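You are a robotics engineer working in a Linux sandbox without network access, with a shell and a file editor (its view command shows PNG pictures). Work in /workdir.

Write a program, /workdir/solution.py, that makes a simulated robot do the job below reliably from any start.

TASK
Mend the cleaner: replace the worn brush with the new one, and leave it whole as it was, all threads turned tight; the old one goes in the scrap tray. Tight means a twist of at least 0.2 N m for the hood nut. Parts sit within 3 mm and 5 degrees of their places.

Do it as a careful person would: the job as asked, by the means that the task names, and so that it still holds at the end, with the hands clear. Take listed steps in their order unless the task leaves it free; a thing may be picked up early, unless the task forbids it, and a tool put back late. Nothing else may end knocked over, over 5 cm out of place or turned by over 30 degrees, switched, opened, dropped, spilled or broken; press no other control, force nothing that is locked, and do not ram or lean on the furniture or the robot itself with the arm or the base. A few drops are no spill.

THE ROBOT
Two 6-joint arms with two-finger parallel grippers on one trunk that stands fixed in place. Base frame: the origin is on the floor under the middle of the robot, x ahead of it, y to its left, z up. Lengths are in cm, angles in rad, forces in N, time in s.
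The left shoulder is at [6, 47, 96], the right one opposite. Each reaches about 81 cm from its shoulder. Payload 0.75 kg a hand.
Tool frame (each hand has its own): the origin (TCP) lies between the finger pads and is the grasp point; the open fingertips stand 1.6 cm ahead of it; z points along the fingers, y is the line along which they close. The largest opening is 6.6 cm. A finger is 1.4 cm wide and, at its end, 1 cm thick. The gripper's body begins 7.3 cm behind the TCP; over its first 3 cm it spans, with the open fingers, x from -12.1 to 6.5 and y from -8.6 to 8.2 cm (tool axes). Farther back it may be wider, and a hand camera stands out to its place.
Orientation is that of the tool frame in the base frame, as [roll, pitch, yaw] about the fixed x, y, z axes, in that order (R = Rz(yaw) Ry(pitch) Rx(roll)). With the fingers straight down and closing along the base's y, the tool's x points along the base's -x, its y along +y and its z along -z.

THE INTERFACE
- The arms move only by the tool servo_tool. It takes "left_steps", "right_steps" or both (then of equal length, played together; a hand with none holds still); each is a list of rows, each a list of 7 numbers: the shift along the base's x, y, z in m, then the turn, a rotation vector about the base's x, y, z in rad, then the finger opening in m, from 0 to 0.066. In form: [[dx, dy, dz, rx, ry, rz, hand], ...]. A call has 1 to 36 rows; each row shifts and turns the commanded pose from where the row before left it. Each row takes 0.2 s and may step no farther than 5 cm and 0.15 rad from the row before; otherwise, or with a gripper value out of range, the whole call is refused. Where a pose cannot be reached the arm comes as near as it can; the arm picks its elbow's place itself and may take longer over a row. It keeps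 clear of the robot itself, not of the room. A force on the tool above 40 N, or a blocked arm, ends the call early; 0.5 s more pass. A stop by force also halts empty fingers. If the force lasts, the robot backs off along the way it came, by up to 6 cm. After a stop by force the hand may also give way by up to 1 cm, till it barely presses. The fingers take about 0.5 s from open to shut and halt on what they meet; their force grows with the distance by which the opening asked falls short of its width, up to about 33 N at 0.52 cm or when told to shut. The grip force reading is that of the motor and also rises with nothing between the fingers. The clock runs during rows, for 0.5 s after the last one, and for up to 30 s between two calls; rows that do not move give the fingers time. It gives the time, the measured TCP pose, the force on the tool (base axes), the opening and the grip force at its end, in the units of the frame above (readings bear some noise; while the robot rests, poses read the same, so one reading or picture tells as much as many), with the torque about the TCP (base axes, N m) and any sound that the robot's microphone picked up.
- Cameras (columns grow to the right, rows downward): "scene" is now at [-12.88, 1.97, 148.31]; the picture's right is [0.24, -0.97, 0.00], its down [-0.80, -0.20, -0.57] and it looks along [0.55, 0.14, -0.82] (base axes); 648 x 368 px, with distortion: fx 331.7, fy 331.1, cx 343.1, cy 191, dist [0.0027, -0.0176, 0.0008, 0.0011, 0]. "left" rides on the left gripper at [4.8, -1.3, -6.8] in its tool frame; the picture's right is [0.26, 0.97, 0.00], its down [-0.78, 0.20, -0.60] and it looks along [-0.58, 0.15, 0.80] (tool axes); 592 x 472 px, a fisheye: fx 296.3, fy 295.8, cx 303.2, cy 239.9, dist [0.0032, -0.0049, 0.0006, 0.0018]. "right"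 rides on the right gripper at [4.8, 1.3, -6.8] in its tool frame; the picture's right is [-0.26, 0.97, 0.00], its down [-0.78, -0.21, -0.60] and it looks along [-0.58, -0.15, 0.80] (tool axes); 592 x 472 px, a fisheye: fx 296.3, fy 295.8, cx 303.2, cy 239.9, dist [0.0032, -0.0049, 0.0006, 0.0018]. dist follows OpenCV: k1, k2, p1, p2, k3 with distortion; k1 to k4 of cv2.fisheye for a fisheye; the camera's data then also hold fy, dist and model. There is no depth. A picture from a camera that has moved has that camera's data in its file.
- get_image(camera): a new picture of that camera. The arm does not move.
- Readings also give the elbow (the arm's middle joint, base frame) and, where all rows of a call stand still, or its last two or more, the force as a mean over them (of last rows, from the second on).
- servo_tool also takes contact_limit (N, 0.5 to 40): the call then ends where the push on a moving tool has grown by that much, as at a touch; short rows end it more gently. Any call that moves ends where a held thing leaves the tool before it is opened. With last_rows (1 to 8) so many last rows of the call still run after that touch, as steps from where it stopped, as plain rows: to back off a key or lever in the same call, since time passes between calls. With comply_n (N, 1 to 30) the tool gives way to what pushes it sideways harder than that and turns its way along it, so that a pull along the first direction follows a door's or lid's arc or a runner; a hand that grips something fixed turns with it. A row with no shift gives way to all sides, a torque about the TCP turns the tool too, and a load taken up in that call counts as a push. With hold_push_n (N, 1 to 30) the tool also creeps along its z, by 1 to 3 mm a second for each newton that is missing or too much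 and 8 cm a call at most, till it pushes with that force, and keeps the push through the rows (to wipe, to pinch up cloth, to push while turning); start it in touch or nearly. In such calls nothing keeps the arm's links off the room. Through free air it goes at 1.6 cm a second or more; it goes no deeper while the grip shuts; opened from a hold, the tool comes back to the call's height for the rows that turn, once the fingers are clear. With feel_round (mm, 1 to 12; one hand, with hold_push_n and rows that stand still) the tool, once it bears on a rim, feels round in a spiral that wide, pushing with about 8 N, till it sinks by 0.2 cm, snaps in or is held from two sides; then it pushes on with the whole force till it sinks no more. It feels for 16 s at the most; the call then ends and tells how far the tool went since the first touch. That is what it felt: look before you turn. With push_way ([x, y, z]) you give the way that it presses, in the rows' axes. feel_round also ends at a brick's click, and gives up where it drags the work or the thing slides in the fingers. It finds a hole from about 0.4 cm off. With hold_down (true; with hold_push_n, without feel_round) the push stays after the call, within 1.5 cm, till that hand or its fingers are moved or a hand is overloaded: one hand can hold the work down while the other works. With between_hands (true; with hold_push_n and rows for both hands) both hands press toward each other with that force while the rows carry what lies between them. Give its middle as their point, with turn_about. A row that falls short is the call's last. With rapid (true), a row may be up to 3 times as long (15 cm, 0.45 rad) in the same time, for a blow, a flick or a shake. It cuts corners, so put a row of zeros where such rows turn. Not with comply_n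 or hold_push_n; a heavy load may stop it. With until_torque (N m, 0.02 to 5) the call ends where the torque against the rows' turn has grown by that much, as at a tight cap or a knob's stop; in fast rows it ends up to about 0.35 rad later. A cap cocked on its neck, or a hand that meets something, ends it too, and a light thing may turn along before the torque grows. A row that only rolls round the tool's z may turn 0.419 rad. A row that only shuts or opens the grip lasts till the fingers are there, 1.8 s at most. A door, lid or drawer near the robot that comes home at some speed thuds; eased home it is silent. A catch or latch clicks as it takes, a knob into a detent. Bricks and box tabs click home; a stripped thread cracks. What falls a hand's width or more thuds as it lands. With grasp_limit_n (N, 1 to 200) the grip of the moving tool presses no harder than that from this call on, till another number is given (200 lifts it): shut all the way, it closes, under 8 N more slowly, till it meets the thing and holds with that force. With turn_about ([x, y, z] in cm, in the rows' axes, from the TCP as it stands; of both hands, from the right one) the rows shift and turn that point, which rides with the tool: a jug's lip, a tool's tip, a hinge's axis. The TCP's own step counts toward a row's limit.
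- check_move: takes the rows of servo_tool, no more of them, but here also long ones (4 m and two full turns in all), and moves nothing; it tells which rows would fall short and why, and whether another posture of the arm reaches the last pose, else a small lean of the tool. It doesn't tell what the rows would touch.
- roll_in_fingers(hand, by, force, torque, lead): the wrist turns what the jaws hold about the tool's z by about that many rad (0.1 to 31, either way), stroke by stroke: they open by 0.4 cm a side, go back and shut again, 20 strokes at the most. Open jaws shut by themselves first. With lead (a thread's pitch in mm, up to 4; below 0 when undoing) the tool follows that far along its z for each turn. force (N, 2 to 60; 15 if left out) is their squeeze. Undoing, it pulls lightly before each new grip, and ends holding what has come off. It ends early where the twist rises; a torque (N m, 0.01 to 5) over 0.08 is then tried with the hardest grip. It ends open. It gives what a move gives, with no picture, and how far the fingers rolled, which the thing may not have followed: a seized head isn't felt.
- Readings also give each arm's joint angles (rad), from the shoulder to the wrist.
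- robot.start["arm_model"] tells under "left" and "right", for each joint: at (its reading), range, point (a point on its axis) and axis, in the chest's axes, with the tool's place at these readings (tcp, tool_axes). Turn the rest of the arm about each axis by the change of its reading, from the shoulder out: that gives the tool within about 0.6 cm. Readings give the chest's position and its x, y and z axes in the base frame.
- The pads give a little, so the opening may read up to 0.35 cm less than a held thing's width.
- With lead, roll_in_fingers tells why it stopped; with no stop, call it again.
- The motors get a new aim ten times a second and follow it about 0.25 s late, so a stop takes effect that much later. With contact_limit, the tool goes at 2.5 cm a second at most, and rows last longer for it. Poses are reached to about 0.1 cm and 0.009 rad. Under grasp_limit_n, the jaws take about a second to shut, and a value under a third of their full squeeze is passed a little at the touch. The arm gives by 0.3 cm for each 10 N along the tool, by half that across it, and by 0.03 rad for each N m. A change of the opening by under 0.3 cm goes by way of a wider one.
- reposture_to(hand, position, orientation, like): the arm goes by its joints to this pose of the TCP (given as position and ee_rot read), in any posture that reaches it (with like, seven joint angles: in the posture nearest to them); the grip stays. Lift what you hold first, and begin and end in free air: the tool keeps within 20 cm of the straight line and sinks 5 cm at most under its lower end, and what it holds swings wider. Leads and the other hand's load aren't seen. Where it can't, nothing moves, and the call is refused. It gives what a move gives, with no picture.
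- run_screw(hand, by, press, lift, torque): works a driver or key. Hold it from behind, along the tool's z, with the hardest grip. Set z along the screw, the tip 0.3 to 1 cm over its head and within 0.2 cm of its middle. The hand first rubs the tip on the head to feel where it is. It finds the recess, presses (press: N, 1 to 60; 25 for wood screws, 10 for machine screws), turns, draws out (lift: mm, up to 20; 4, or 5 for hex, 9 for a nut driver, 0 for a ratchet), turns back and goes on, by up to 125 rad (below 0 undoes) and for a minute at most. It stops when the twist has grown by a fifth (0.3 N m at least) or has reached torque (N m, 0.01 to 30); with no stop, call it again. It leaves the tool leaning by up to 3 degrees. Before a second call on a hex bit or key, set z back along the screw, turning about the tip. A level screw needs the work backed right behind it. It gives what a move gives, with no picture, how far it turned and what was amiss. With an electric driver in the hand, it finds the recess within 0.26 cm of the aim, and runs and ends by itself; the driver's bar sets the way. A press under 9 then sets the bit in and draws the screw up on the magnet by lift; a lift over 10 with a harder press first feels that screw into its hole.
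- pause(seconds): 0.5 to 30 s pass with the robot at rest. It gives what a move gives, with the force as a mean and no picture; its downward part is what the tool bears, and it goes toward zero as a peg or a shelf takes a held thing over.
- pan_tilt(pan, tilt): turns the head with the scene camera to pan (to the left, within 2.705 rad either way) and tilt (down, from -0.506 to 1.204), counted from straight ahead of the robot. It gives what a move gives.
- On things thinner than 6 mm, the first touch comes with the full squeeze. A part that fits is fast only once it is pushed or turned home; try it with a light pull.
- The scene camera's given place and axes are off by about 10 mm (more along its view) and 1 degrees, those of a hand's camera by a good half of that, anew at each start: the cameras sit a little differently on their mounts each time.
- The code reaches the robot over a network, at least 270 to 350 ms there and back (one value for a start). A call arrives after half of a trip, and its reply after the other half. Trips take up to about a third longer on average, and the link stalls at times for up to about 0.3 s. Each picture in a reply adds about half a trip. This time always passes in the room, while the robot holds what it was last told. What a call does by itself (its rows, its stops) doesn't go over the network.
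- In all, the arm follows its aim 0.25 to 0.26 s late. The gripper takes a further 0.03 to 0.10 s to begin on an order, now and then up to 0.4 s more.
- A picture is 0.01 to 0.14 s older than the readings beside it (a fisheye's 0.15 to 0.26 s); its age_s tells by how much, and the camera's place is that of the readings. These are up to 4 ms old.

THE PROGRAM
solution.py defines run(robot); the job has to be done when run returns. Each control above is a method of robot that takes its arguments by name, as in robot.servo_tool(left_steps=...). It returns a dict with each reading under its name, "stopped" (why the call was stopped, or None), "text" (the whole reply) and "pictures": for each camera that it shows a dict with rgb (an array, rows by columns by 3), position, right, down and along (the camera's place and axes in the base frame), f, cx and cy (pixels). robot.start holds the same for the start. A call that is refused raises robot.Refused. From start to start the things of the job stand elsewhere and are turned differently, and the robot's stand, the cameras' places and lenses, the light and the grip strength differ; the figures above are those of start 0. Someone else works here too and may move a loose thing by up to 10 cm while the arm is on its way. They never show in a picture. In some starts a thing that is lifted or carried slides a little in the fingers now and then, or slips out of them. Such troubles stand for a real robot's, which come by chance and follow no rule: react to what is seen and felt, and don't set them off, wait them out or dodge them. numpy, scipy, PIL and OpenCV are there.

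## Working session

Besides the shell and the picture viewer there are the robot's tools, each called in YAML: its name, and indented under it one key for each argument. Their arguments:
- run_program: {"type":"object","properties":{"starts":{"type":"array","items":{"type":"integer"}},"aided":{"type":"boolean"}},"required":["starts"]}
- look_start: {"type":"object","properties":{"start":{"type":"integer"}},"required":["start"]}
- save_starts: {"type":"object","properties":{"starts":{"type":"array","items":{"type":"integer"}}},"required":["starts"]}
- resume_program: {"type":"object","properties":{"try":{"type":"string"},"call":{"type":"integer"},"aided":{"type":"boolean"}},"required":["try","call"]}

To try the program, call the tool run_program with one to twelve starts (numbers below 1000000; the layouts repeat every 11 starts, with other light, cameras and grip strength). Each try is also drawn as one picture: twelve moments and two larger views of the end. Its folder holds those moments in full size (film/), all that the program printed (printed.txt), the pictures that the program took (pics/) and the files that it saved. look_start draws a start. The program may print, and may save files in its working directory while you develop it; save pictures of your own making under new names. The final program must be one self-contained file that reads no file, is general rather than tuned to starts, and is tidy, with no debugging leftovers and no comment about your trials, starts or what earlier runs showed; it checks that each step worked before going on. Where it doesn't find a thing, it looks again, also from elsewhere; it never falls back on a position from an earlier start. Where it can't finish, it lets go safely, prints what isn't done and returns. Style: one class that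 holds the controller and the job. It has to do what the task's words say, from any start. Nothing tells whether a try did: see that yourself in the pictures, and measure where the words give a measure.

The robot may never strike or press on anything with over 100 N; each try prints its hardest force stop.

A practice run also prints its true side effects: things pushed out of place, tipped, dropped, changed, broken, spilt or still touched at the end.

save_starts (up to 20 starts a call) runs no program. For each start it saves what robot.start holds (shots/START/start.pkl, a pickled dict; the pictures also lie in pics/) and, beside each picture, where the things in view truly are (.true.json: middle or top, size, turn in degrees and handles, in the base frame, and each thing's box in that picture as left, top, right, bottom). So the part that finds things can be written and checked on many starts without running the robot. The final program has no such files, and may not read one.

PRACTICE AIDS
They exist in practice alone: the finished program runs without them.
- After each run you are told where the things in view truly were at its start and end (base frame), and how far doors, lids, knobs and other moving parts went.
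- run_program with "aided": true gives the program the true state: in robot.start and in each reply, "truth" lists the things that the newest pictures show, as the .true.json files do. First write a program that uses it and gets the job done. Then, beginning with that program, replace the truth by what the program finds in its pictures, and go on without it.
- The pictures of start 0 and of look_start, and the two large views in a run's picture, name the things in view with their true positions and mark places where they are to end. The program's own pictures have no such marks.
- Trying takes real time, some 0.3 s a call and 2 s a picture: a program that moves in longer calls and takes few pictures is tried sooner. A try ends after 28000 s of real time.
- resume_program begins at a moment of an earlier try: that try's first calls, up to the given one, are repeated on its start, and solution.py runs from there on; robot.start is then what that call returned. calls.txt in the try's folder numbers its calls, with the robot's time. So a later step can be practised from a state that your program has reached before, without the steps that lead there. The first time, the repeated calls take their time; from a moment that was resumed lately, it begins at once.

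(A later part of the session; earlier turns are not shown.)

```bash
cd /workdir; sed -n 420,800p dev/body.py
```

```text
        for owner, piece, pose, _ in self.screens(picture):
            corners = apply(inv(picture["pose"]) @ pose, piece["corners"])
            if owner is None or (not any(owner is thing for thing in ignore) and corners[:, 2].min() > 0):
                pixels = project(picture, np.linspace(corners[:, None], corners, 5).reshape(-1, 3))
                cv2.fillConvexPoly(known, cv2.convexHull(pixels.round().astype(np.int32)), 1)
        logs[hidden | (known > 0)] = np.nan
        red = np.clip((logs[..., 0] - logs[..., 1] - 0.45) / 0.2, 0, 1)
        gold = np.clip((logs[..., 1] - logs[..., 2] - 0.35) / 0.2, 0, 1) * (1 - red)
        around = self.seen_at(picture, logs, BENCH[np.all(np.abs(BENCH) < (24, 16, 1), 1)])
        around = np.vstack([around[np.isfinite(around[:, 0])], np.log([100, 130, 150])])
        warmth = around[:, 0] - around[:, 2]
        bench = np.median(around[warmth <= np.quantile(warmth, 0.2) + 0.1], 0).astype(np.float32)
        warmer, greener, darker = np.moveaxis((logs - bench) @ np.float32([[1, -0.5, 0], [0, 1, -1], [-1, -0.5, 0]]), -1, 0)
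        green = np.clip((greener - 0.12) / 0.1, 0, 1)
        other = np.clip(np.max([(warmer - 0.08) / 0.14, green, (darker - 0.7) / 0.3], 0), 0, 1)
        grey = other * (1 - red) * (1 - gold) * (1 - green)
        return {"any": logs, "red": red, "gold": gold, "grey": grey, "bench": 1 - other}

    @staticmethod
    def seen_at(picture, image, points):
        pixels = project(picture, apply(inv(picture["pose"]), points))
        return sample(image, pixels.reshape(len(points), -1, 2), (np.nan,) * 3).reshape(pixels.shape[:-1] + image.shape[2:])

    def search(self, picture, image, thing, centres, attitudes):
        """A few poses at which a thing's outline parts its colour in image from the rest, the best first.

        In an image of full colours, any step across the outline counts.
        """
        corners, depth, found = corners_of(thing), 0.35 if picture["model"] == "fisheye" else 0.55, []
        if image.ndim == 2:
            nearby = cv2.dilate(np.nan_to_num(image), np.ones((15, 15)))
            step = np.ptp(corners, 0)[:2].min() / 3
            probes = grid(apply(attitudes[0], corners.mean(0)), (step, step, 0), step)
            centres = centres[np.any(self.seen_at(picture, nearby, centres[:, None] + probes) > 0.5, 1)]
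        cells = np.unique(np.round(centres / (3 if thing.round else 6)), axis=0, return_inverse=True)[1].ravel()
        for cell, attitude in product(np.unique(cells), attitudes):
            spots = centres[cells == cell]
            points, steps = silhouette(thing, apply(inv(frame(spots.mean(0)) @ attitude), picture["pose"][:3, 3]), depth)
            points, steps = spots[:, None] + apply(attitude, points), steps @ attitude[:3, :3].T
            inner, outer = self.seen_at(picture, image, points - steps), self.seen_at(picture, image, points + steps)
            contrast = inner - outer if image.ndim == 2 else np.minimum(norm(inner - outer, axis=-1) / 0.3, 1)
            weights = (steps @ np.c_[attitude[:3, 1], np.cross(attitude[:3, 1], UP)]) ** 2
            weights /= weights.sum(0) + 1e-9
            scores = np.mean(np.nan_to_num(contrast) @ weights / np.maximum(np.isfinite(contrast) @ weights, 0.6), 1)
            if scores.max() > 0.35:
                found.append((scores.max(), frame(spots[scores >= scores.max() - 0.01].mean(0)) @ attitude))
        poses = []
        for _, pose in sorted(found, key=lambda hit: -hit[0]):
            if len(poses) < 4 and all(norm(pose[:3, 3] - other[:3, 3]) > 2 for other in poses):
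                poses.append(pose)
        return poses

    def fit(self, picture, camera_spread, things, first_reach, prior=None):
        """Fits the camera's pose and those of the things to their edges, sought within first_reach pixels.

        Returns the camera's spread and the match: the share of the edges found, for the direction in which it is least.
        """
        priors = [picture["pose"] if prior is None else prior] + [thing.prior for thing in things]
        firmness = block_diag(*map(inv, [camera_spread] + [thing.spread for thing in things]))
        for reach in [*np.geomspace(first_reach, 2, 3 + int(first_reach / 3)).round(), 2]:
            poses = [picture["pose"]] + [thing.pose for thing in things]
            normal, pull = firmness.copy(), firmness @ np.concatenate([*map(between, poses, priors)])
            screens, eye = self.screens(picture), picture["pose"][:3, 3]
            shown, found = 2.0 * np.eye(2), np.eye(2)
            for index, thing in enumerate(things, 1):
                pose = self.world_pose(thing, picture)
                points, tangents, outward = self.visible_edges(picture, thing, pose, screens)
                if not len(points):
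                    continue
                view = inv(picture["pose"]) @ pose
                offset, weight, scale = match_edges(
                    picture, apply(view, points), tangents @ view[:3, :3].T, outward @ view[:3, :3].T, reach)
                push = outward @ thing.pose[:3, :3].T
                hits = push[(weight > 0.25) & (np.abs(offset) < 1.3), :2]
                shown, found = shown + push[:, :2].T @ push[:, :2], found + hits.T @ hits
                rows = np.zeros((len(points), len(pull)))
                rows[:, 6 * index:6 * index + 6] = np.c_[push, np.cross(points @ thing.pose[:3, :3].T, push)]
                if thing is not self.held:
                    rows[:, :6] = -np.c_[push, np.cross(apply(pose, points) - eye, push)]
                rows *= scale[:, None]
                weight = weight / (1 + (offset / max(0.6, reach / 3)) ** 2) / max(1.0, reach / 3) ** 2
                normal += rows.T @ (rows * weight[:, None])
                pull += rows.T @ (weight * offset)
            covariance = inv(normal)
            twists = (covariance @ pull).reshape(-1, 6)
            picture["pose"] = moved(picture["pose"], twists[0])
            for thing, twist in zip(things, twists[1:]):
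                thing.pose = moved(thing.pose, twist)
        return covariance[:6, :6], eigh(found, shown)[0][0]

    def fit_cleaner(self, picture, camera_spread, first_reach, prior=None, shifts=((0, 0, 0),)):
        """Fits the camera to the cleaner and the parts on it, from the best of some shifted starts."""
        marks = [thing for thing in self.things if thing.place in ("fixed", "cleaner")]
        start, fits = picture["pose"], []
        for shift in shifts:
            picture["pose"] = frame(shift) @ start
            for thing in marks:
                thing.pose = thing.prior
            after, match = self.fit(picture, camera_spread, marks, first_reach, prior)
            fits.append((match, after, picture["pose"], [thing.pose for thing in marks]))
            if match > CLOSE_MATCH:
                break
        picture["match"], after, picture["pose"], poses = max(fits, key=lambda fit: fit[0])
        for thing, pose in zip(marks, poses):
            thing.pose = pose
        return after

    @staticmethod
    def visible_edges(picture, thing, pose, screens):
        """Points, tangents and outward directions, in the thing's axes, of those of its edges that the picture shows."""
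        eye = picture["pose"][:3, 3]
        parts = [outline(piece, apply(inv(pose), eye)) for piece in thing.pieces]
        points, tangents, outward, seen, _ = map(np.concatenate, zip(*parts))
        owners = np.repeat([id(piece) for piece in thing.pieces], [len(part[0]) for part in parts])
        world = apply(pose, points)
        seen &= in_picture(picture, project(picture, apply(inv(picture["pose"]), world)))
        if thing.kind in ("base", "hood"):
            seen &= points[:, 2] > 0.6
        for owner, piece, place, margin in screens:
            check = seen & ((owner is not thing) | (owners != id(piece)))
            if owner and owner is not thing and owner.place == "hand":
                margin = HELD_MARGIN
            seen[check] = ~screened(piece, apply(inv(place), eye), apply(inv(place), world[check]), margin)
        return points[seen], tangents[seen], outward[seen]

    def calibrate_camera(self):
        """Finds how the camera sits on the hand from the outlines of the fingers at several openings."""
        views, fits = [], []
        for opening in (5.0, 3.5, 2.0, OPEN):
            self.set_fingers(opening)
            edges = []
            for side, (index, (start, end, outward, count)) in product((-1, 1), enumerate(FINGER_EDGES)):
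                if side > 0 or index == 2 or opening > (6.0, 3.4)[index]:
                    points = np.linspace(start, end, count) + [0, opening / 2, 0]
                    edges.append(np.c_[points, np.tile([*unit(points[1] - points[0]), *outward], (count, 1))]
                                 * np.tile([1, side, 1], 3))
            views.append((self.take_picture(), *np.split(np.vstack(edges), 3, axis=1)))
        for shift in sorted(grid(0, (2, 2, 2), 1), key=norm):
            fits.append(self.fit_mount(views, frame(shift) @ self.mount))
            if fits[-1][0] > CLOSE_MATCH:
                break
        match, mount = max(fits, key=lambda fit: fit[0])
        if match < GOOD_MATCH:
            raise RuntimeError("the fingers weren't made out in the hand's camera")
        self.mount = mount

    def fit_mount(self, views, mount):
        """Fits the camera's pose on the hand to the fingers' edges. Returns the share of them found, and the pose."""
        prior = inv(spread(0.8, 0.8, 0.8, 0.02, 0.02, 0.02))
        for reach in (35, 25, 15, 8, 5, 3, 2, 2):
            normal, pull, found = prior.copy(), prior @ between(mount, self.mount), []
            for picture, points, tangents, outward in views:
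                rays, turn = points - mount[:3, 3], mount[:3, :3]
                across = unit(np.cross(tangents, rays))
                across *= np.sign(np.sum(across * outward, 1))[:, None]
                offset, weight, scale = match_edges(picture, rays @ turn, tangents @ turn, across @ turn, reach, True)
                found.append((weight > 0.25) & (np.abs(offset) < 1))
                rows = -np.c_[across, np.cross(rays, across)] * scale[:, None]
                weight = weight / (1 + (offset / max(0.5, reach / 3)) ** 2) / max(0.7, reach / 3) ** 2
                normal += rows.T @ (rows * weight[:, None])
                pull += rows.T @ (weight * offset)
            mount = moved(mount, np.linalg.solve(normal, pull))
        return np.concatenate(found).mean(), mount

    def look(self, reach=7, picture=None):
        """Measures the cleaner and the held part in a new picture, and corrects the arm's model by it.

        The model is a Kalman filter over the joints' offsets, the robot's stand and the hand's seat on the wrist.
        """
        picture = picture or self.take_picture()
        self.doubt[:6, :6] += spread(*(0.0005 + 0.004 * np.abs(self.joints - self.last_seen_from)))
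        self.last_seen_from = self.joints
        hand, jacobian = self.kinematics(self.joints, self.mount[:3, 3])
        expected, axes = hand @ self.mount, hand[:3, :3].T
        effects = np.c_[jacobian, np.eye(6)[:, :3], np.r_[np.cross(UP, expected[:3, 3]), UP],
                        np.c_[axes, 0 * axes].T, np.c_[np.cross(axes, expected[:3, 3] - hand[:3, 3]), axes].T]
        before = effects @ self.doubt @ effects.T + spread(*[0.03] * 3, *[0.0012] * 3)
        after = self.fit_cleaner(picture, before, reach, expected)
        if picture["match"] < FAIR_MATCH:
            picture["pose"] = expected
            after = self.fit_cleaner(picture, before, 2 * reach)
        if picture["match"] < FAIR_MATCH:
            picture["pose"] = expected
        else:
            gain = self.doubt @ effects.T @ inv(before)
            change = gain @ between(expected, picture["pose"])
            self.doubt -= gain @ (before - after) @ gain.T
            self.offsets += change[:6]
            self.stand = upright(*change[6:10]) @ self.stand
            self.flange = self.flange @ frame(change[10:13], change[13:])
        if self.held:
            self.measure_held(picture)
        return picture

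    def measure_held(self, picture):
        """Fits the held part's pose in the fingers, also where it has slid."""
        thing, start, fits = self.held, self.held.pose, []
        for along, deeper in product((0, -0.5, 0.5), (0, 0.4, 0.8)):
            thing.pose = frame((along, 0, deeper)) @ start
            fits.append((self.fit(picture, PLAY["fixed"], [thing], 10)[1], thing.pose))
            if fits[-1][0] > GOOD_MATCH:
                break
        thing.match, pose = max(fits, key=lambda fit: fit[0])
        thing.pose = pose if thing.match > FAIR_MATCH else start

    # ---- Finding

    def find_cleaner(self):
        """Finds the cleaner from the head, then closely from the hand. Failing that, tries from other places."""
        pan, tilt = self.robot.start["head pan, tilt"]
        for turn in (0.0, 0.15, -0.15, 0.5, -0.5, 0.9, -0.9):
            if turn:
                self.stand_by("left")
                self.robot.pan_tilt(pan=pan + turn, tilt=tilt)
            if self.sight_cleaner_from_head() and self.sight_cleaner_from_hand(np.clip(4 * turn, -1, 1)):
                return
        raise RuntimeError("the cleaner wasn't found")

    def shifts_to_try(self, picture, nearer, along):
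        """Shifts of the camera that the guard's colour leaves in doubt: towards the guard, and along it."""
        ray = unit(self.guard.home[:3, 3] - picture["pose"][:3, 3])
        return [depth * ray + (x, 0, 0) for depth, x in product(nearer, along)]

    def sight_cleaner_from_head(self):
        """Tries the largest red patches for the guard, and sets the cleaner's axes by the one whose edges fit."""
        self.reset_model(np.eye(4))
        picture = self.take_picture("scene")
        given = picture["pose"]
        red = self.colours(picture, *self.things)["red"]
        _, _, stats, middles = cv2.connectedComponentsWithStats((red > 0.5).astype(np.uint8))
        for u, v in middles[1:][np.argsort(-stats[1:, cv2.CC_STAT_AREA])[:4]]:
            picture["pose"] = given
            ray = np.array([(u - picture["cx"]) / picture["f"], (v - picture["cy"]) / picture["fy"], 1])
            centres = apply(given, np.arange(60, 130, 3)[:, None] * ray)[:, None] + grid(-0.4 * UP, (0.8, 0.8, 0), 0.4)
            poses = self.search(picture, red, self.guard, centres.reshape(-1, 3),
                                [upright(yaw=yaw) for yaw in np.arange(0, np.pi, 0.1)])
            if not poses:
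                continue
            pose = poses[0] @ upright(yaw=np.pi if apply(inv(poses[0]), self.pivots[1])[1] < 0 else 0)
            picture["pose"] = self.guard.home @ inv(pose) @ given
            self.fit_cleaner(picture, spread(20, 20, 20, 1e-4, 1e-4, 0.2), 6,
                             shifts=self.shifts_to_try(picture, (0, 8, -8, 16), (0, -1.5, 1.5)))
            if picture["match"] > GOOD_MATCH:
                self.reset_model(picture["pose"] @ inv(given))
                self.map_bench(picture)
                return True
        return False

    def sight_cleaner_from_hand(self, turn):
        """Corrects the cleaner's axes by the guard, then calibrates the arm's model on several views of the cleaner."""
        self.swing(upright(-5, 3, CLEANER_TOP + 10, turn) @ DOWN)
        picture = self.take_picture()
        centres = grid(self.guard.home[:3, 3], (7, 7, 0), 0.5)[:, None] + grid(0, (0, 0, 6), 1)
        poses = self.search(picture, self.colours(picture, *self.things)["red"], self.guard, centres.reshape(-1, 3),
                            [upright(yaw=yaw) for yaw in np.linspace(-0.24, 0.24, 9)])
        if not poses:
            return False
        picture["pose"] = self.guard.home @ inv(poses[0]) @ picture["pose"]
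        shifts = self.shifts_to_try(picture, (1.5, 0, 3, -1.5), sorted(np.linspace(-3, 3, 11), key=abs))
        self.fit_cleaner(picture, spread(3, 3, 3, 0.06, 0.06, 0.06), 14, shifts=shifts)
        if picture["match"] < GOOD_MATCH:
            return False
        seen = picture["pose"] @ inv(self.mount)
        self.stand = frame(seen[:3, 3] - self.hand[:3, 3]) @ self.stand
        shifts = self.kinematics(self.joints)[1][:3]
        self.doubt[:6, :6] = inv(inv(self.doubt[:6, :6]) + shifts.T @ shifts / TIP_ERROR ** 2)
        self.look(picture=picture)
        for x, y, z, yaw in ((-3, -1, 6, 1.2), (3, -1, 5, 2.2), (-3, 4, 4, -0.8)):
            self.swing(upright(x, y, CLEANER_TOP + z, yaw) @ DOWN)
            picture = self.look(reach=10)
            if picture["match"] < GOOD_MATCH:
                self.glide(frame(UP * 5) @ self.hand)
                return False
        return True

    def scene_view(self):
        """A picture from the head with the arm out of the way. The head's pose is fitted to the cleaner anew."""
        self.travel(ASIDE)
        picture = self.take_picture("scene")
        self.fit_cleaner(picture, spread(1.2, 1.2, 1.2, 0.015, 0.015, 0.015), 3, self.stand @ self.given_pose(picture))
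        if picture["match"] > FAIR_MATCH:
            self.head = picture["pose"] @ inv(self.given_pose(picture))
        picture["pose"] = self.head @ self.given_pose(picture)
        return picture

    def map_bench(self, picture):
        """Notes where a picture from the head shows the bench bare. Returns where it shows something unknown."""
        bare = self.seen_at(picture, self.colours(picture)["bench"], BENCH)
        self.free = np.where(np.isnan(bare), self.free, bare > 0.5)
        return np.isfinite(bare) & ~self.free

    def try_at(self, thing, place, pose, picture):
        """Supposes a thing at a pose, fits it to a picture from there and tells the match."""
        self.note(thing, place, pose)
        match = self.fit(picture, PLAY["fixed"], [thing], 7 if picture["model"] == "fisheye" else 3)[1]
        sunk = min(gap_between(placed(piece, thing.pose), self.base.pieces[0]) for piece in thing.pieces) < -0.7
        return 0.0 if sunk else match

    def guesses(self, thing, picture, far):
        """Places and poses at which a picture may show a loose thing, the plainest first."""
        place, known = thing.place, thing.pose
        colour = self.colours(picture, thing)[thing.colour]
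        if place in LOOSE:
            yield place, known
            for pose in self.search(picture, colour, thing, grid(known[:3, 3], (2.4, 2.4, 0), 0.3),
                                    fanned(thing, frame(-known[:3, 3]) @ known, 0.4))[:1]:
                yield place, pose
        if not far:
            return
        bench, base = grid(0, (32, 24, 0), 0.4), corners_of(self.base).max(0)
        bench = bench[np.any(np.abs(bench[:, :2]) > base[:2] + [-1.5, 0.8], 1) & ~self.foreign[KDTree(BENCH).query(bench)[1]]]
        hits = self.search(picture, colour, thing, bench, fanned(thing, upright(yaw=yaw_of(known)), QUARTER))
        for pose in hits[:None if thing.fallen else 2]:
            yield "bench", pose
        if not thing.fallen:
            return
        regions = [(colour, hit, (2.4, 2.4, 0)) for hit in hits]
        if picture["model"] == "fisheye":
            yield "astray", thing.home
            under = [other for other in self.things if other.place in ("fixed", "cleaner") and not other.round]
            colours = self.colours(picture, thing, *under)["any"]
            regions += [(colours, frame(thing.seat * UP), (8, 4, 0))] if thing.round else [
                (colours, frame(height * UP), (3, 4, 0)) for height in (thing.seat, thing.entry)]
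        for (image, middle, reach), tilt in product(regions, thing.tilts):
            attitudes = fanned(thing, upright(yaw=yaw_of(middle)) @ resting(thing, tilt), QUARTER if thing.round else 0.3)
            for pose in self.search(picture, image, thing, grid(middle[:3, 3], reach, 0.3), attitudes)[:1 + 2 * thing.round]:
                yield "astray", pose

    def spot(self, thing, picture, far=True):
        """Seeks a loose thing in a picture, in doubt where it was last. Tells whether it is seen."""
        place, known, fits = thing.place, thing.pose, []
        for guess in self.guesses(thing, picture, far):
            match = self.try_at(thing, *guess, picture)
            nearby = place in LOOSE and norm(between(known, thing.pose) * [1, 1, 1, 3, 3, 0]) < 2
            fits.append((match + nearby * (GOOD_MATCH - FAIR_MATCH), match, thing.place, thing.pose))
            if match > (CLOSE_MATCH if thing.fallen else SURE_MATCH):
                break
        merit, thing.match, *found = max(fits, key=lambda fit: fit[0], default=(0, 0))
        self.note(thing, *(found if merit > GOOD_MATCH else (place, known)))
        return merit > GOOD_MATCH

    def find(self, thing):
        """Makes sure of a loose thing's place from right over it. Where it isn't there, looks from elsewhere."""
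        if thing.place and self.sight(thing):
            return
        for lookout in ["here", "head", *LOOKOUTS]:
            if lookout in LOOKOUTS:
                self.travel(self.rolled(upright(*lookout[:2], CLEANER_TOP + 8) @ DOWN, lookout[2]))
            picture = self.scene_view() if lookout == "head" else self.look()
            for other in self.things:
                if other.place in LOOSE and other is not thing:
                    self.spot(other, picture, far=False)
            if self.spot(thing, picture) and self.sight(thing):
                return
        raise RuntimeError(f"the {thing.kind} wasn't found")

    def sight(self, thing):
        """Goes over a loose thing and looks at it, until it is seen where it was thought to be."""
        for _ in range(3):
            before = thing.pose
            self.travel(self.at_safe_height(frame(top_of(thing) + 7 * UP) @ DOWN))
            if not self.spot(thing, self.look()) or (thing.fallen and thing.match < GOOD_MATCH):
                break
            if norm(between(before, thing.pose)[:3]) < 2:
                return True
        self.note(thing, None, thing.pose)
        return False

    # ---- Planning

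    def obstacles(self, ignore=None):
        """The pieces of all things but one, where they stand."""
        return [placed(piece, thing.pose) for thing in self.things for piece in thing.pieces
                if thing.place not in (None, "hand") and thing is not ignore]

    def room(self, hand, opening, obstacles):
        """The least distance from the hand to some pieces and to the robot's trunk; 0 where it would touch the bench."""
        own = [placed(piece, hand) for piece in HAND + self.fingers(FINGER_BULK, opening)]
        if min(piece["corners"][:, 2].min() for piece in own) < 0.3:
            return 0.0
        return min(gap_between(piece, other) for piece, other in product(own, [*obstacles, placed(TRUNK, self.stand)]))
```

```bash
cd /workdir; sed -n 800,1100p dev/body.py
```

```text
        return min(gap_between(piece, other) for piece, other in product(own, [*obstacles, placed(TRUNK, self.stand)]))

    def can_take(self, pose):
        """Whether the arm reaches a pose and the safe one above it, with some of the wrist's roll to spare."""
        postures = (self.solve(self.within_reach(goal), self.joints) for goal in (pose, self.at_safe_height(pose)))
        return all(joints is not None and abs(joints[5]) < ROLL_SPAN + 0.2 for joints in postures)

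    def plainest(self, poses, thing, opening, axis=UP, skew=0.25):
        """Of some poses of the hand at a thing, the one most along an axis that is in reach and clear of all else.

        The reach may lean the hand by up to skew more. None if there is no such pose.
        """
        options, cramped, obstacles = [], [], self.obstacles(thing)
        for pose in poses:
            reached = self.within_reach(pose)
            forced, slant = np.arccos(np.clip([reached[:3, 2], -axis] @ pose[:3, 2], -1, 1))
            if forced < skew and -pose[2, 2] > np.cos(MAX_LEAN):
                options.append((5 * forced + slant + 0.05 * norm(between(DOWN, pose)[3:]), pose, reached))
        for _, pose, reached in sorted(options, key=lambda option: option[0]):
            room = self.room(reached, opening, obstacles)
            if room > 0.1 and self.can_take(pose):
                if room > 0.55:
                    return pose
                cramped.append((room, pose))
        return max(cramped, key=lambda option: option[0], default=(0, None))[1]

    @staticmethod
    def grip_pose(thing, yaw=0.0, lean=0.0):
        """The hand's pose in a thing's axes when it holds it."""
        height = np.interp(abs(lean), np.arange(len(thing.grips)) * np.pi / 4, thing.grips)
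        aside = 0.05 if thing.kind == "nut" and abs(lean) < 0.2 else 0.35
        return upright(z=height, yaw=yaw) @ DOWN @ frame(turn=(0, lean, 0)) @ frame((-aside, 0, 0.4 - FINGERTIP))

    @staticmethod
    def turns(thing):
        """The turns about its z that leave a thing's shape as it is."""
        return np.arange(24) * np.pi / 12 if thing.round else (0, np.pi)

    def choose_grip(self, thing, pose):
        """The hand's pose in the axes of a thing at a pose, or None. Takes a tipped part so that it can be set up.

        Where the hood stands close to something, it is taken higher up, with the hand tipped away from that.
        """
        steps = (len(thing.grips) - 1) * 8
        grips = [pose @ self.grip_pose(thing, yaw, lean / 10)
                 for yaw, lean in product(self.turns(thing), range(-steps, steps + 1))]
        hand = self.plainest(grips, thing, thing.width + 1.6, UP if thing is self.worn_brush else pose[:3, 2])
        if hand is None and thing is self.hood:
            hand = self.plainest([grip @ frame(-0.8 * UP, (roll, 0, 0)) for grip in grips for roll in (0, -0.15, 0.15)],
                                 thing, OPEN, pose[:3, 2])
        return None if hand is None else inv(pose) @ hand

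    def choose_turn(self, places, tilts=((0, 0),)):
        """A pose for the held part at one of some places, turned as suits the hand, and as upright as the grip allows.

        A part that has to lie is laid with its top towards the arm, from where it can be taken to be set up.
        """
        thing = self.held
        for tilt, spots in zip(tilts, tee(places, len(tilts))):
            for place in spots:
                poses = [place @ upright(yaw=yaw) @ resting(thing, tilt) for yaw in self.turns(thing)]
                hands = [self.hand_for(pose) for pose in poses if abs(pose[2, 2]) > 0.5 or pose[1, 2] > 0.3]
                hand = self.plainest(hands, thing, thing.width + 1.6, skew=MAX_LEAN)
                if hand is not None:
                    return hand @ thing.pose
        raise RuntimeError(f"the hand has no room to put the {thing.kind} down")

    def parking_places(self, thing, wanted=None):
        """Bare places, well off a wanted thing, where the hand can put a part down and take it up again.

        Roomy ones come first, near the cleaner and back from the bench's edge; those kept for other parts come last.
        """
        def cost(spot):
            (x, y, _), yaw, (penalty, *_) = spot
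            return penalty + np.hypot(x, y - 9) - 6 * yaw + 3 * max(0, 2 - y) + 3 * max(0, y + 6 - edge)

        def boxes(pieces, extra=0.0):
            return [(piece["corners"][:, :2].min(0) - extra, piece["corners"][:, :2].max(0) + extra) for piece in pieces]

        size, covered, edge = corners_of(thing).max(0)[:2], BENCH[~self.free, :2], BENCH[self.free, 1].max(initial=0)
        standing = self.obstacles(thing)
        planned = [placed(other.pieces[0], other.parking) for other in self.things
                   if other.parking is not None and other is not thing]
        apart = boxes([placed(wanted.pieces[0], wanted.pose)] if wanted and wanted.place else [], 4.0)
        taken = {False: np.array(apart + boxes(standing)), True: np.array(apart + boxes(standing + planned))}
        for centre, yaw, (_, margin, gap, lean, spare_plans) in sorted(
                product(BENCH[self.free], (0,) if thing.round else (0, -QUARTER), PARKING_GRADES), key=cost):
            half, (low, high) = (size[::-1] if yaw else size) + margin, taken[spare_plans].swapaxes(0, 1)
            if (np.all((low < centre[:2] + half) & (high > centre[:2] - half), 1).any()
                    or np.all(np.abs(covered - centre[:2]) < np.maximum(half, half - margin + 2), 1).sum() > 2):
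                continue
            pose = upright(*centre, yaw)
            hand = self.within_reach(pose @ self.grip_pose(thing))
            if -hand[2, 2] > np.cos(lean) and self.room(hand, thing.width + 1.6, standing + planned * spare_plans) > gap:
                yield pose

    def drag_shifts(self, thing):
        """Shifts over the bare bench that take a loose thing to where, lying level, it can be gripped; short ones first.

        The hood would tip over unless it is pushed along its length.
        """
        obstacles, level = self.obstacles(thing), levelled(thing)
        turns = (0, 6) if thing is self.hood else (3, -3, 2, 4, -2, -4, 0, 6, 1, 5, -1, -5)
        for distance, turn in product(range(2, 17, 2), turns):
            way = upright(yaw=yaw_of(level) + turn * np.pi / 6)[:3, 0]
            path = [placed(thing.pieces[0], frame(step * way) @ thing.pose) for step in range(1, distance + 2)]
            if (min(gap_between(piece, other) for piece, other in product(path, obstacles)) > -0.2
                    and not self.foreign[KDTree(BENCH).query(path[-1]["corners"])[1]].any()):
                end = frame(distance * way) @ level
                grip = self.choose_grip(thing, end)
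                if grip is not None and self.room(self.within_reach(end @ grip), thing.width + 1.6, obstacles) > 0.55:
                    yield distance * way

    def plan_drag(self, thing):
        """The fingers' opening, the pose from which they set to a thing, and their shifts: to press and to draw.

        They reach behind it or, where there is no room, press on its top. None if they can do neither.
        """
        def touches(point, way):
            return [upright(*point, np.arctan2(way[1], way[0]) + yaw) @ DOWN @ frame(turn=(0, lean, 0))
                    @ frame((-0.4, 0, -FINGERTIP)) for yaw, lean in product((0, np.pi), (0, -0.3, 0.3, -0.6, 0.6))]

        if thing.place not in LOOSE or thing.pose[2, 3] > 3:
            return None
        top, level, shifts = top_of(thing), levelled(thing), list(islice(self.drag_shifts(thing), 8))
        corners, sides = apply(thing.pose, corners_of(thing)) - top, np.r_[level[:3, :2].T, -level[:3, :2].T]
        for shift, gap in product(shifts, (1.5, 2.3, 3.1)):
            way = unit(shift) if thing.round else sides[np.argmax(sides @ shift)]
            opening = 0.4 * np.ptp(corners @ np.cross(UP, way))
            behind = np.r_[top[:2], 0.2] + ((corners @ way).min() - gap) * way
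            touch = self.plainest(touches(behind, way), None, opening, skew=MAX_LEAN)
            if touch is not None:
                end = self.within_reach(frame(gap * way + shift) @ touch)
                if self.room(end, opening, self.obstacles(thing)) > 0.1:
                    return opening, touch, (gap - 0.8) * way, shift + 0.7 * unit(shift)
        opening, height = 0.4 * np.ptp(corners_of(thing)[:, 0]), apply(level, corners_of(thing))[:, 2].max()
        touch = self.plainest(touches(top, level[:3, 1]), thing, opening, skew=MAX_LEAN)
        if not shifts or touch is None or height > 3.1:
            return None
        return opening, touch, UP * (height - top[2] - 1.3), shifts[0] + 0.7 * unit(shifts[0])

    def can_grip(self, thing):
        return self.choose_grip(thing, thing.pose) is not None

    def can_drag(self, thing):
        return self.plan_drag(thing) is not None

    # ---- Handling

    def hand_for(self, pose):
        return pose @ inv(self.held.pose)

    def close_on(self, thing, force):
        """Shuts the fingers on a thing and tells how it sits between them."""
        for _ in range(2):
            self.set_fingers(0, force)
            if self.is_holding(thing):
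                break
        else:
            raise RuntimeError(f"the fingers missed the {thing.kind}")
        pose = inv(self.hand) @ thing.pose
        if thing.round:
            pose = pose @ upright(yaw=np.arctan2(-pose[1, 0], pose[1, 1]))
        return moved(pose, [0, -pose[1, 3], 0, *np.cross(pose[:3, 1], [0, np.sign(pose[1, 1]), 0])])

    def let_go(self, thing, place, pose):
        """Eases the push, opens the fingers and notes where the part now is."""
        self.send([self.joints] * 2)
        self.set_fingers(thing.width + 1.6)
        self.note(thing, place, pose)

    def pick(self, thing):
        """Takes up a part from the cleaner or from where it lies."""
        for _ in range(TRIES):
            self.set_fingers(thing.width + 1.6)
            if thing.place != "cleaner":
                self.find(thing)
            grip = self.choose_grip(thing, thing.pose)
            if grip is not None:
                break
            self.make_room(thing)
        else:
            raise RuntimeError(f"the hand has no room at the {thing.kind}")
        depth = top_of(thing)[2] - apply(thing.pose @ grip, FINGERTIP * UP)[2]
        self.travel(frame(UP * (depth + 1.2)) @ thing.pose @ grip)
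        picture = self.look()
        if thing.place in LOOSE:
            self.confirm(thing, picture)
        self.settle(frame(UP * (depth + 0.6)) @ thing.pose @ grip, 0.25, 0.4)
        self.settle(thing.pose @ grip, 0.15, 0.2)
        self.note(thing, "hand", self.close_on(thing, GENTLE_GRIP))
        self.rise()
        self.look()

    def make_room(self, thing):
        """Moves a parked part that keeps the hand from a thing or bars its way out. Else draws it into the open."""
        for way_out in (self.can_grip, self.can_drag):
            if way_out(thing):
                break
            for other in (*self.nuts, self.bridge, self.guard, self.new_brush, self.hood):
                if other.place == "bench" and other is not thing and self.can_grip(other):
                    other.place = None
                    helps = way_out(thing) and list(islice(self.parking_places(other, thing), 1))
                    other.place = "bench"
                    if helps:
                        self.pick(other)
                        self.park(other, thing)
                        return
        self.drag(thing)

    def drag(self, thing):
        """Draws a loose thing out of a cramped or far place, or off what it leans on, with the fingertips."""
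        plan = self.plan_drag(thing)
        if plan is None:
            raise RuntimeError(f"the hand has no room at the {thing.kind}")
        opening, touch, press, shift = plan
        over = UP * (top_of(thing)[2] - apply(touch, FINGERTIP * UP)[2])
        self.set_fingers(opening)
        self.travel(frame(over + 2 * UP) @ touch)
        self.confirm(thing, self.look())
        self.settle(frame(over + 0.8 * UP) @ touch, 0.2, 0.4)
        for goal in (np.zeros(3), press, press + shift, shift + over + 2 * UP):
            self.glide(frame(goal) @ touch, pace=0.5, free=False)
        self.note(thing, "astray", frame(shift) @ levelled(thing))
        thing.fallen = True

    def confirm(self, thing, picture):
        """Makes sure that a loose thing is still where it was last seen."""
        before = thing.pose
        if not self.spot(thing, picture) or norm(between(before, thing.pose) * [1, 1, 1, 3, 3, 0]) > 1:
            raise RuntimeError(f"the {thing.kind} has moved")

    def put_down(self, places, support=None):
        """Puts the held part down at one of some places on the bench or on a support."""
        thing = self.held
        pose = self.choose_turn(places, thing.tilts[:None if thing.round else 1])
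        self.travel(frame(UP * 3.5) @ self.hand_for(pose))
        picture = self.look()
        if support:
            self.confirm(support, picture)
        self.glide(frame(UP * -0.4) @ self.hand_for(pose), pace=0.6, free=False)
        self.let_go(thing, "bench", frame(between(pose, self.world_pose(thing))[:3] * [1, 1, 0]) @ pose)
        self.rise()

    def park(self, thing, wanted=None):
        """Stands the held part where the bench is bare now. A tipped one may have to be laid down and taken anew."""
        for _ in range(TRIES):
            picture = self.take_picture("scene")
            for other in (self.tray, self.new_brush):
                if other.place == "bench":
                    self.spot(other, picture)
            self.map_bench(picture)
            self.put_down(islice(self.parking_places(thing, wanted), 0, 200, 5))
            thing.parking, thing.fallen = None, thing.pose[2, 2] < 0.9
            self.spot(thing, self.look())
            if thing.pose[2, 2] > 0.9:
                return
            self.pick(thing)
        raise RuntimeError(f"the {thing.kind} couldn't be stood up")

    def straighten_grip(self, lean):
        """Parks the held part and takes it anew if the hand leans on it by more than an angle."""
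        thing = self.held
        if -thing.pose[2, 2] < np.cos(lean):
            self.park(thing)
            self.pick(thing)

    def scrap(self, thing):
        """Puts the held part in the tray, and looks that it is there."""
        self.find(self.tray)
        self.put_down([self.tray.pose @ frame(0.4 * UP)], self.tray)
        picture = self.look()
        for loose in (self.tray, thing):
            self.spot(loose, picture)
        if np.abs(apply(inv(self.tray.pose), top_of(thing))[:2]).max() > 3.5:
            raise RuntimeError(f"the {thing.kind} isn't in the tray")

    def misfit(self, pose):
        """How far the held part's holes are from where a pose would have them: aside and in height."""
        thing = self.held
        holes = [(x, 0, STUD_TOP - thing.entry if thing.kind == "hood" else 0) for x in ((0,) if thing.round else (-STUD_X, STUD_X))]
        errors = apply(self.world_pose(thing), holes) - apply(pose, holes)
        return norm(errors[:, :2], axis=1).max(), errors[:, 2].mean()

    def align(self, pose, aside, height):
        """Brings the held part to a pose, by looking and correcting."""
        for _ in range(8):
            self.look()
            errors = self.misfit(pose)
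            if errors[0] < aside and abs(errors[1]) < height:
                return
            self.glide(self.hand_for(pose))

    def lower_to(self, pose):
        """Moves the held part straight down to a pose, as far as it goes, and tells how much is left."""
        self.glide(self.hand_for(pose), pace=0.5, free=False)
        return self.misfit(pose)[1]

    def fit_on(self, thing):
        """Slides the held part down its pins to its seat."""
        self.straighten_grip(0.6)
```

```bash
cd /workdir; sed -n 1100,1340p dev/body.py; cat dev/dbg.py
```

```text
        self.straighten_grip(0.6)
        home = self.choose_turn([thing.home]) if thing.round else thing.home

        def at(height):
            return frame(UP * (height - thing.seat)) @ home

        self.travel(self.at_safe_height(self.hand_for(home)))
        self.set_fingers(0, FIRM_GRIP)
        if thing.kind == "hood":
            self.align(at(STUD_TOP + 1), 0.25, 0.6)
            self.glide(self.hand_for(at(thing.entry + 1.2)), pace=1.0, free=False)
        for _ in range(2 * TRIES):
            self.align(at(thing.entry + 0.5), 0.07, 0.25)
            if self.lower_to(at(thing.entry - 0.9)) < 0.6:
                break
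            self.glide(self.hand_for(at(thing.entry + 0.5)), free=False)
        else:
            raise RuntimeError(f"the {thing.kind} didn't go on its pins")
        self.lower_to(at(thing.seat - 0.5))
        self.look()
        if self.misfit(home)[1] > 0.3:
            raise RuntimeError(f"the {thing.kind} didn't go down to its seat")
        self.let_go(thing, "cleaner", thing.home)
        self.rise()

    # ---- Nuts

    def rolled(self, pose, angle):
        """The pose, turned about the tool's z until the wrist's roll is at an angle."""
        reached = self.within_reach(pose)
        return self.kinematics(np.r_[self.joints_for(reached)[:5], angle])[0]

    def grip_nut(self, nut, angle):
        """Takes hold of a nut on its stud with the wrist's roll at an angle."""
        grip = nut.home @ self.grip_pose(nut)
        if self.opening != nut.width + 1.6:
            self.set_fingers(nut.width + 1.6)
        self.travel(self.at_safe_height(self.rolled(grip, angle)))
        self.look()
        self.settle(self.rolled(grip, angle), 0.14, 0.25)
        return self.close_on(nut, FIRM_GRIP)

    def comes_off(self, nut, grip):
        """Pulls lightly on the gripped nut. One that follows is then in the hand."""
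        start, jacobian = self.kinematics(self.joints)
        pull = PULL * GIVE * jacobian[2]
        self.send(self.joints + np.outer([0, 0.3, 0.7, 1, 1], pull) + np.sign(pull) * self.drive[2])
        if self.hand[2, 3] - start[2, 3] > 0.45 and self.is_holding(nut):
            self.note(nut, "hand", grip)
        return nut is self.held

    @staticmethod
    def advance(nut, angle):
        """Notes that a nut has gone along its thread by a turn of some angle."""
        nut.home = upright(nut.home[0, 3], 0, np.clip(nut.home[2, 3] + PITCH * angle / (2 * np.pi), nut.seat, nut.seat + THREAD))

    def unscrew(self, nut):
        for _ in range(STROKES):
            grip = self.grip_nut(nut, -ROLL_SPAN)
            if not self.roll(ROLL_SPAN):
                raise RuntimeError(self.reading["stopped"])
            self.advance(nut, 2 * ROLL_SPAN)
            if nut.home[2, 3] > nut.seat + THREAD - PITCH and self.comes_off(nut, grip):
                self.rise()
                self.look()
                return
            self.let_go(nut, "cleaner", nut.home)
        raise RuntimeError("a nut didn't come off")

    def start_thread(self, nut):
        """Sets the held nut on its stud and turns it until a light pull no longer lifts it."""
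        self.straighten_grip(0.15)
        self.advance(nut, np.inf)
        for _ in range(TRIES):
            top = nut.home @ upright(yaw=yaw_of(self.rolled(nut.home @ self.grip_pose(nut), ROLL_SPAN) @ nut.pose))
            self.travel(self.at_safe_height(self.hand_for(top)))
            self.set_fingers(0, FIRM_GRIP)
            self.align(frame(UP * 0.65) @ top, 0.07, 0.25)
            self.lower_to(frame(UP * -0.8) @ top)
            grip = nut.pose
            self.note(nut, "cleaner", nut.home)
            self.roll(-ROLL_SPAN, 0.25)
            if not self.comes_off(nut, grip):
                self.advance(nut, -2 * ROLL_SPAN)
                self.let_go(nut, "cleaner", nut.home)
                return
        raise RuntimeError("a nut didn't take its thread")

    def twist(self):
        """The torque (N m) with which the wrist turns the held nut down."""
        return -np.dot(self.reading["left_moment"], self.forward(self.joints)[0][:3, 2])

    def turn_tight(self):
        """Turns the gripped nut on in small steps for as long as it resists. Tells whether it has come tight."""
        twists = [0.0] * 6
        for step in range(12):
            if self.command[5] < -ROLL_SPAN - 0.3 or (step > 3 and max(twists[-3:]) < SEATED_TORQUE):
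                return False
            self.roll(self.command[5] - 0.04)
            twists.append(self.twist())
            if np.mean(twists[-2:]) > FULL_TORQUE:
                return True
        return np.mean(twists[-6:]) > TIGHT_TORQUE

    def tighten(self, nut):
        """Runs a nut down its thread, stroke by stroke. Tells whether it has come tight, and not short of its seat."""
        for _ in range(STROKES):
            self.grip_nut(nut, ROLL_SPAN)
            tight, stride = False, 0.2 if nut.home[2, 3] < nut.seat + 1.2 * PITCH else 2 * np.pi
            while not tight and self.command[5] > -ROLL_SPAN + 0.01:
                free = self.roll(max(self.command[5] - stride, -ROLL_SPAN), 0.2, until_torque=JAM_TORQUE)
                if not self.is_holding(nut):
                    raise RuntimeError("the fingers slid off a nut")
                tight = (not free or self.twist() > SEATED_TORQUE) and self.turn_tight()
            seated = tight and nut.home[2, 3] < nut.seat + 3 * PITCH
            self.advance(nut, -np.inf if seated else -2 * ROLL_SPAN)
            self.let_go(nut, "cleaner", nut.home)
            if tight:
                self.rise()
                return seated
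        return False

    def screw_on(self, nut):
        """Starts a nut and tightens it. One that jams or only spins is taken off and started again."""
        self.bring(nut, self.start_thread)
        if not self.persist(self.tighten, nut):
            raise RuntimeError("a nut didn't come tight on its seat")

    # ---- The job

    def persist(self, step, *arguments):
        """Does a step; after a mishap, begins it again."""
        for attempt in range(TRIES):
            try:
                if attempt:
                    self.recover()
                return step(*arguments)
            except Exception as mishap:
                if attempt == TRIES - 1:
                    raise RuntimeError(mishap) from mishap
                self.mishap(mishap)

    def mishap(self, mishap):
        print(f"Trying again: {mishap}.")

    def recover(self):
        """Frees the hand after a mishap, and takes it up with what it still holds."""
        if self.held and not self.is_holding():
            self.note(self.held, None, self.world_pose(self.held))
        if not self.held:
            self.send([self.joints] * 2)
            self.set_fingers(self.opening or self.reading["left_finger_gap"] + 1.6)
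        try:
            self.rise()
        except (RuntimeError, self.robot.Refused):
            self.stand_by("left")

    def bring(self, thing, action):
        """Takes a part, unless it is in the hand, and does something with it."""
        if self.held and self.held is not thing:
            self.park(self.held, thing)
        if thing.kind == "nut" and thing.place == "cleaner":
            self.unscrew(thing)
        elif thing is not self.held:
            self.pick(thing)
        action(thing)

    def prepare(self):
        """Finds the cleaner, the tray and the new brush, and plans where the parts can wait."""
        for side in ("right", "left"):
            self.stand_by(side)
        self.calibrate_camera()
        self.find_cleaner()
        picture = self.scene_view()
        for thing in (self.tray, self.new_brush):
            if not self.spot(thing, picture):
                self.find(thing)
        self.foreign = self.map_bench(picture)
        for thing in (self.hood, self.guard, self.bridge, *self.nuts):
            thing.parking = next(self.parking_places(thing), None)

    def tell_worn_brush(self):
        """Finds the one of the two uncovered brushes that has lost its golden colour."""
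        for x, y, yaw in ((0, 6, -1.6), (0, -1, 1.6), (3, 4, -0.8)):
            self.travel(upright(x, y, CLEANER_TOP + 5, yaw) @ DOWN)
            picture = self.look()
            gold = self.colours(picture, self.base, *self.brushes)["gold"]
            ring = rim(1.1, 2.97, 0, 1, 36)[:, :3]
            shares = [np.nanmean([0, *self.seen_at(picture, gold, apply(brush.home, ring))]) for brush in self.brushes]
            if max(shares) > 0.4 and min(shares) < 0.5 * max(shares):
                self.worn_brush = self.brushes[np.argmin(shares)]
                vars(self.worn_brush).update(PARTS["worn brush"], kind="worn brush")
                self.new_brush.home = self.worn_brush.home
                return
        raise RuntimeError("the worn brush couldn't be told from the good one")

    def inspect(self):
        """Looks over the finished cleaner, from the head and, in doubt, from the hand."""
        if self.scene_view()["match"] < GOOD_MATCH:
            self.travel(upright(-3, -1, CLEANER_TOP + 6, 1.2) @ DOWN)
            if self.look()["match"] < GOOD_MATCH:
                raise RuntimeError("the cleaner doesn't look whole")

    def withdraw(self):
        """Puts down what the hand still holds, and takes the arm away."""
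        if self.held:
            self.park(self.held)
        self.stand_by("left")

    def steps(self):
        covers = (self.guard, self.hood, self.bridge)
        return [("find the cleaner, the new brush and the tray", self.prepare),
                *((f"take off the {part.kind}", self.bring, part, self.park) for part in (*self.nuts, *covers)),
                ("tell the worn brush from the good one", self.tell_worn_brush),
                ("put the worn brush in the tray", lambda: self.bring(self.worn_brush, self.scrap)),
                *((f"fit the {part.kind}", self.bring, part, self.fit_on) for part in (self.new_brush, *covers[::-1])),
                *(("screw a nut on tight", self.screw_on, nut) for nut in self.nuts),
                ("check the cleaner", self.inspect)]

    def mend(self):
        """Does the job. Where a step fails for good, leaves things safe and tells what isn't done."""
        steps = self.steps()
        try:
            while steps:
                self.persist(*steps[0][1:])
                steps.pop(0)
            print("The cleaner is mended.")
        except RuntimeError as mishap:
            print(f"Stopped: {mishap}. Not done: {'; '.join(step[0] for step in steps)}.")
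        try:
            self.persist(self.recover)
            self.persist(self.withdraw)
        except RuntimeError as mishap:
            print(f"The hand isn't clear: {mishap}.")


def run(robot):
    Mender(robot).mend()
import os
os.environ.setdefault('OMP_NUM_THREADS','1')
import sys, json, pickle, time, traceback, functools, warnings
from mender import *
import mender
np.set_printoptions(precision=2, suppress=True, linewidth=220)
CFG=json.load(open('/workdir/dev/cfg.json')) if os.path.exists('/workdir/dev/cfg.json') else {}
class Proxy:
    def __init__(s,r): s._r=r; s.calls=0; s.start=r.start; s.Refused=r.Refused; s.truth={}; s.on=None
    def __getattr__(s,n):
        f=getattr(s._r,n)
        def g(*a,**k):
            s.calls+=1; out=f(*a,**k)
            if s.on: s.on(n,k,out)
            return out
        return g
def xyz(p,inv_ok=False): return np.r_[p[:3,3],np.degrees(np.arctan2(p[1,0],p[0,0]) if abs(p[2,2])>.5 else np.arctan2(p[1,2],p[0,2])),np.degrees(np.arccos(min(1,abs(p[2,2]))) if p[2,2]>-.9 or not inv_ok else np.arccos(p[2,2].clip(-1,1)))]
def overlay(m,pic,name):
    im=cv2.resize((255*(pic['rgb'][...,::-1]/255.)**0.8).astype(np.uint8),None,fx=1.5,fy=1.5,interpolation=cv2.INTER_CUBIC)
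    sc=m.screens(pic)
    for t in m.things:
        if not t.place: continue
        P=m.world_pose(t,pic); pts=m.visible_edges(pic,t,P,sc)[0]
        if not len(pts): continue
        for u in project(pic,apply(inv(pic['pose'])@P,pts)):
            q=(u+.5)*1.5-.5; cv2.circle(im,(int(q[0]*16),int(q[1]*16)),14,{'hand':(255,0,255),'bench':(0,255,255),'astray':(0,128,255)}.get(t.place,(0,255,0)),-1,cv2.LINE_AA,4)
    cv2.imwrite(name,im,[cv2.IMWRITE_JPEG_QUALITY,80])
class Dbg(Mender):
    depth=0; lastpic=None; step=0
    def __init__(s,robot):
        s.logf=open('log.txt','w'); os.makedirs('ov',exist_ok=True); p=Proxy(robot); p.on=s.on_call; s.seen={}
        if CFG.get('resume') and '/ov/' in CFG['resume']:
            import off; m,pic=off.load(CFG['resume']); s.__dict__.update(m.__dict__); p.calls=pic['n']; s.robot=p; s.reading=robot.start
        elif CFG.get('resume'):
            d=pickle.load(open(CFG['resume'],'rb')); p.calls=d.pop('calls'); p.start=d.pop('start'); s.__dict__.update(d); s.robot=p
            for t in s.things: vars(t).update(PARTS[t.kind])
        else: super().__init__(p)
    def say(s,*a): print(f"[{s.robot.calls:4d} {s.reading['t']:6.1f}]"+'  '*s.depth,*a,file=s.logf,flush=True)
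    def on_call(s,n,k,out):
        snd=[l for l in out.get('text','').split('\n') if any(w in l.lower() for w in('sound','thud','click','crack','heard'))]
        if out.get('stopped') or snd: s.say('!!',n,out.get('stopped'),snd)
        if CFG.get('truth'):
            seen={}
            for t in out.get('truth') or []:
                if 'centre' not in t or t['name'] in('leaflet','hold-down bar'): continue
                c=np.array(t['centre'],float); nm=t['name']
                if nm=='brush hood' and not hasattr(s,'W'): s.W=inv(upright(*np.round(c[:2],1),74,np.pi/4))
                if hasattr(s,'W'): seen.setdefault(nm,[]).append((*np.round(apply(s.W,c),2).tolist(),round((t['yaw']+135+180)%360-180,1),t.get('tilt')))
            for nm,v in seen.items():
                if s.seen.get(nm)!=v and 'solar' not in nm and not(s.held and s.held.kind.split()[-1] in nm and not CFG.get('truth')>1): s.say('   TRUE',nm,v)
                s.seen[nm]=v
    def state(s): return {k:v for k,v in s.__dict__.items() if k not in('robot','logf','lastpic','depth')}
    def ckpt(s):
        d=s.state(); d['calls']=s.robot.calls; d['start']={k:v for k,v in s.robot.start.items() if k!='pictures'}; pickle.dump(d,open(f'ck{s.step:02d}_{s.robot.calls}.pkl','wb')); s.say('== step',s.step)
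    def take_picture(s,camera='left'):
        pic=super().take_picture(camera); pic['n']=s.robot.calls
        if CFG.get('pkl',1):
            d=s.state(); d['pic']={k:v for k,v in pic.items() if k not in('tone','rgb')}; d['png']=cv2.imencode('.png',pic['rgb'])[1]
            d['things']=[{k:v for k,v in vars(t).items() if k!='pieces'} for t in s.things]; d['held']=[t is s.held for t in s.things]
            for k in('base','hood','guard','bridge','nuts','brushes','new_brush','tray','worn_brush'): d.pop(k)
            pickle.dump(d,open(f"ov/{pic['n']:04d}.pkl",'wb'))
        return pic
    def look(s,*a,**k):
        h=s.hand; pic=super().look(*a,**k); d=between(h,s.hand)
        s.say('look m=%.2f'%pic['match'],'hand',xyz(s.hand),'corr',d[:3],'%.1fdeg'%np.degrees(norm(d[3:])),*(['held m=%.2f'%s.held.match,s.held.pose[:3,3],np.degrees(between(DOWN,s.held.pose)[3:]) if not s.held.round else np.degrees(s.held.pose[:2,2]),'at',xyz(s.world_pose(s.held))] if s.held else []))
        overlay(s,pic,f"ov/{pic['n']:04d}.jpg"); return pic
    def spot(s,thing,pic,far=True):
        r=super().spot(thing,pic,far); s.say('spot',thing.kind,r,thing.place,'m=%.2f'%getattr(thing,'match',0),xyz(thing.pose,True)); overlay(s,pic,f"ov/{pic['n']:04d}.jpg"); return r
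    def try_at(s,thing,place,pose,pic):
        r=super().try_at(thing,place,pose,pic)
        if r>.6 and thing.fallen or r<.75 and not thing.fallen: s.say('try',thing.kind,place,'m=%.2f'%r,xyz(thing.pose))
        return r
    def fit_cleaner(s,pic,*a,**k):
        r=super().fit_cleaner(pic,*a,**k)
        if k or pic['model']!='fisheye': s.say('fitc m=%.2f'%pic['match'],pic['pose'][:3,3]); overlay(s,pic,f"ov/{pic['n']:04d}.jpg")
        return r
    def search(s,*a,**k):
        t=time.process_time(); r=super().search(*a,**k); s.say('search',len(r),xyz(r[0]) if r else None,'%.1fs'%(time.process_time()-t)); return r
    def follow(s,path,free=True):
        try: super().follow(path,free)
        finally:
            G=s.kinematics(path[-1])[0]; s.say('move' if free else 'push',len(path),xyz(G),'err',between(G,s.hand)[:3],'dq',1e3*(s.joints-path[-1]),'F',np.array(s.reading['left_force']),'gap',s.reading['left_finger_gap'])
    def roll(s,angle,*a,**k):
        r=super().roll(angle,*a,**k); s.say('roll',angle,k,'->%.3f'%s.joints[5],xyz(s.hand),'twist %.2f'%s.twist(),'gap',s.reading['left_finger_gap']); return r
    def set_fingers(s,o,*k):
        super().set_fingers(o,*k); s.say('fingers',o,k,s.reading['left_finger_gap'],s.reading['left_finger_force'],xyz(s.hand))
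    def comes_off(s,nut,grip):
        z=s.hand[2,3]; r=super().comes_off(nut,grip); s.say('pull',r,'rise %.2f'%(s.hand[2,3]-z),'F',s.reading['left_force']); return r
    drop_at=None; carried=0
    def note(s,thing,place,pose):
        if place=='hand' and s.held is None and CFG.get('drop'):
            if not hasattr(s,'rng'): s.rng=np.random.default_rng(int(abs(s.robot.start['left_position'][0]*1e4+s.mount[0,3]*1e6))+CFG.get('seed',0))
            p=CFG['drop'].get(thing.kind,CFG['drop'].get('all',0))
            s.drop_at=s.rng.uniform(*CFG.get('span',(1,40))) if s.rng.random()<p and getattr(thing,'dropped_in',None)!=s.step else None; s.carried=0
        super().note(thing,place,pose)
    def send(s,commands,**k):
        if s.held and s.drop_at is not None:
            p=s.forward(s.command)[0][:3,3]
            for i,c in enumerate(commands):
                q=s.forward(c)[0][:3,3]; s.carried+=norm(q-p)*(i>0); p=q
                if s.carried>s.drop_at and 0<i<len(commands)-3:
                    s.drop_at=None; rows=[]; s.held.dropped_in=s.step
                    for j,s.command in enumerate(commands[max(0,0):i+3]):
                        aim=s.aim_for(s.command); st,s.aim=between(s.aim,aim),aim
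                        rows.append([*(st[:3]/100).tolist(),*st[3:].tolist(),min(6.6,s.held.width+.5)/100 if j>=i else 0.])
                    for f in range(0,len(rows),36): s.reading=s.robot.servo_tool(left_steps=rows[f:f+36])
                    s.say('DROP',s.held.kind,'after %.1f'%s.carried,'at',xyz(s.kinematics(commands[i])[0]@s.held.pose)); s.set_fingers(0); return False
        return super().send(commands,**k)
    def mishap(s,e): s.say('MISHAP',e); print('mishap',e)
    def steps(s):
        def wrap(i,f):
            def g(*a):
                if s.began!=i: s.began=s.step=i; s.ckpt()
                return f(*a)
            return g
        s.began=-1
        return [(d,wrap(i,f),*a) for i,(d,f,*a) in enumerate(super().steps())][s.step:CFG.get('until',99)]
    def withdraw(s):
        s.say('== withdraw'); super().withdraw()
def traced(name):
    def g(s,*a,**k):
        s.say('>',name,*[x.kind for x in a if hasattr(x,'kind')]); s.depth+=1
        try: r=getattr(super(Dbg,s),name)(*a,**k)
        finally: s.depth-=1
        if name=='calibrate_camera': s.say('mount',s.mount[:3,3],cv2.Rodrigues(s.mount[:3,:3])[0].ravel().round(4).tolist())
        if name.startswith('sight'): s.say('stand',r,xyz(inv(s.stand)))
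        if name=='tell_worn_brush': s.say('worn',xyz(s.worn_brush.home))
        return r
    setattr(Dbg,name,g)
for n in 'make_room drag park calibrate_camera sight_cleaner_from_head sight_cleaner_from_hand scene_view find plan_parking pick put_down scrap align fit_on unscrew start_thread tell_worn_brush tighten turn_tight'.split():
    if hasattr(Mender,n): traced(n)
def run(robot):
    t=time.time(); m=Dbg(robot)
    try:
        if CFG.get('exp'):
            import importlib; importlib.import_module(CFG['exp']).go(m)
        else: m.mend()
    except Exception as e:
        m.say(traceback.format_exc()); print('FAILED at step',m.step,repr(e))
    print('calls',m.robot.calls,'t',m.reading['t'],'real %.0f'%(time.time()-t),'cpu %.0f'%time.process_time())
```

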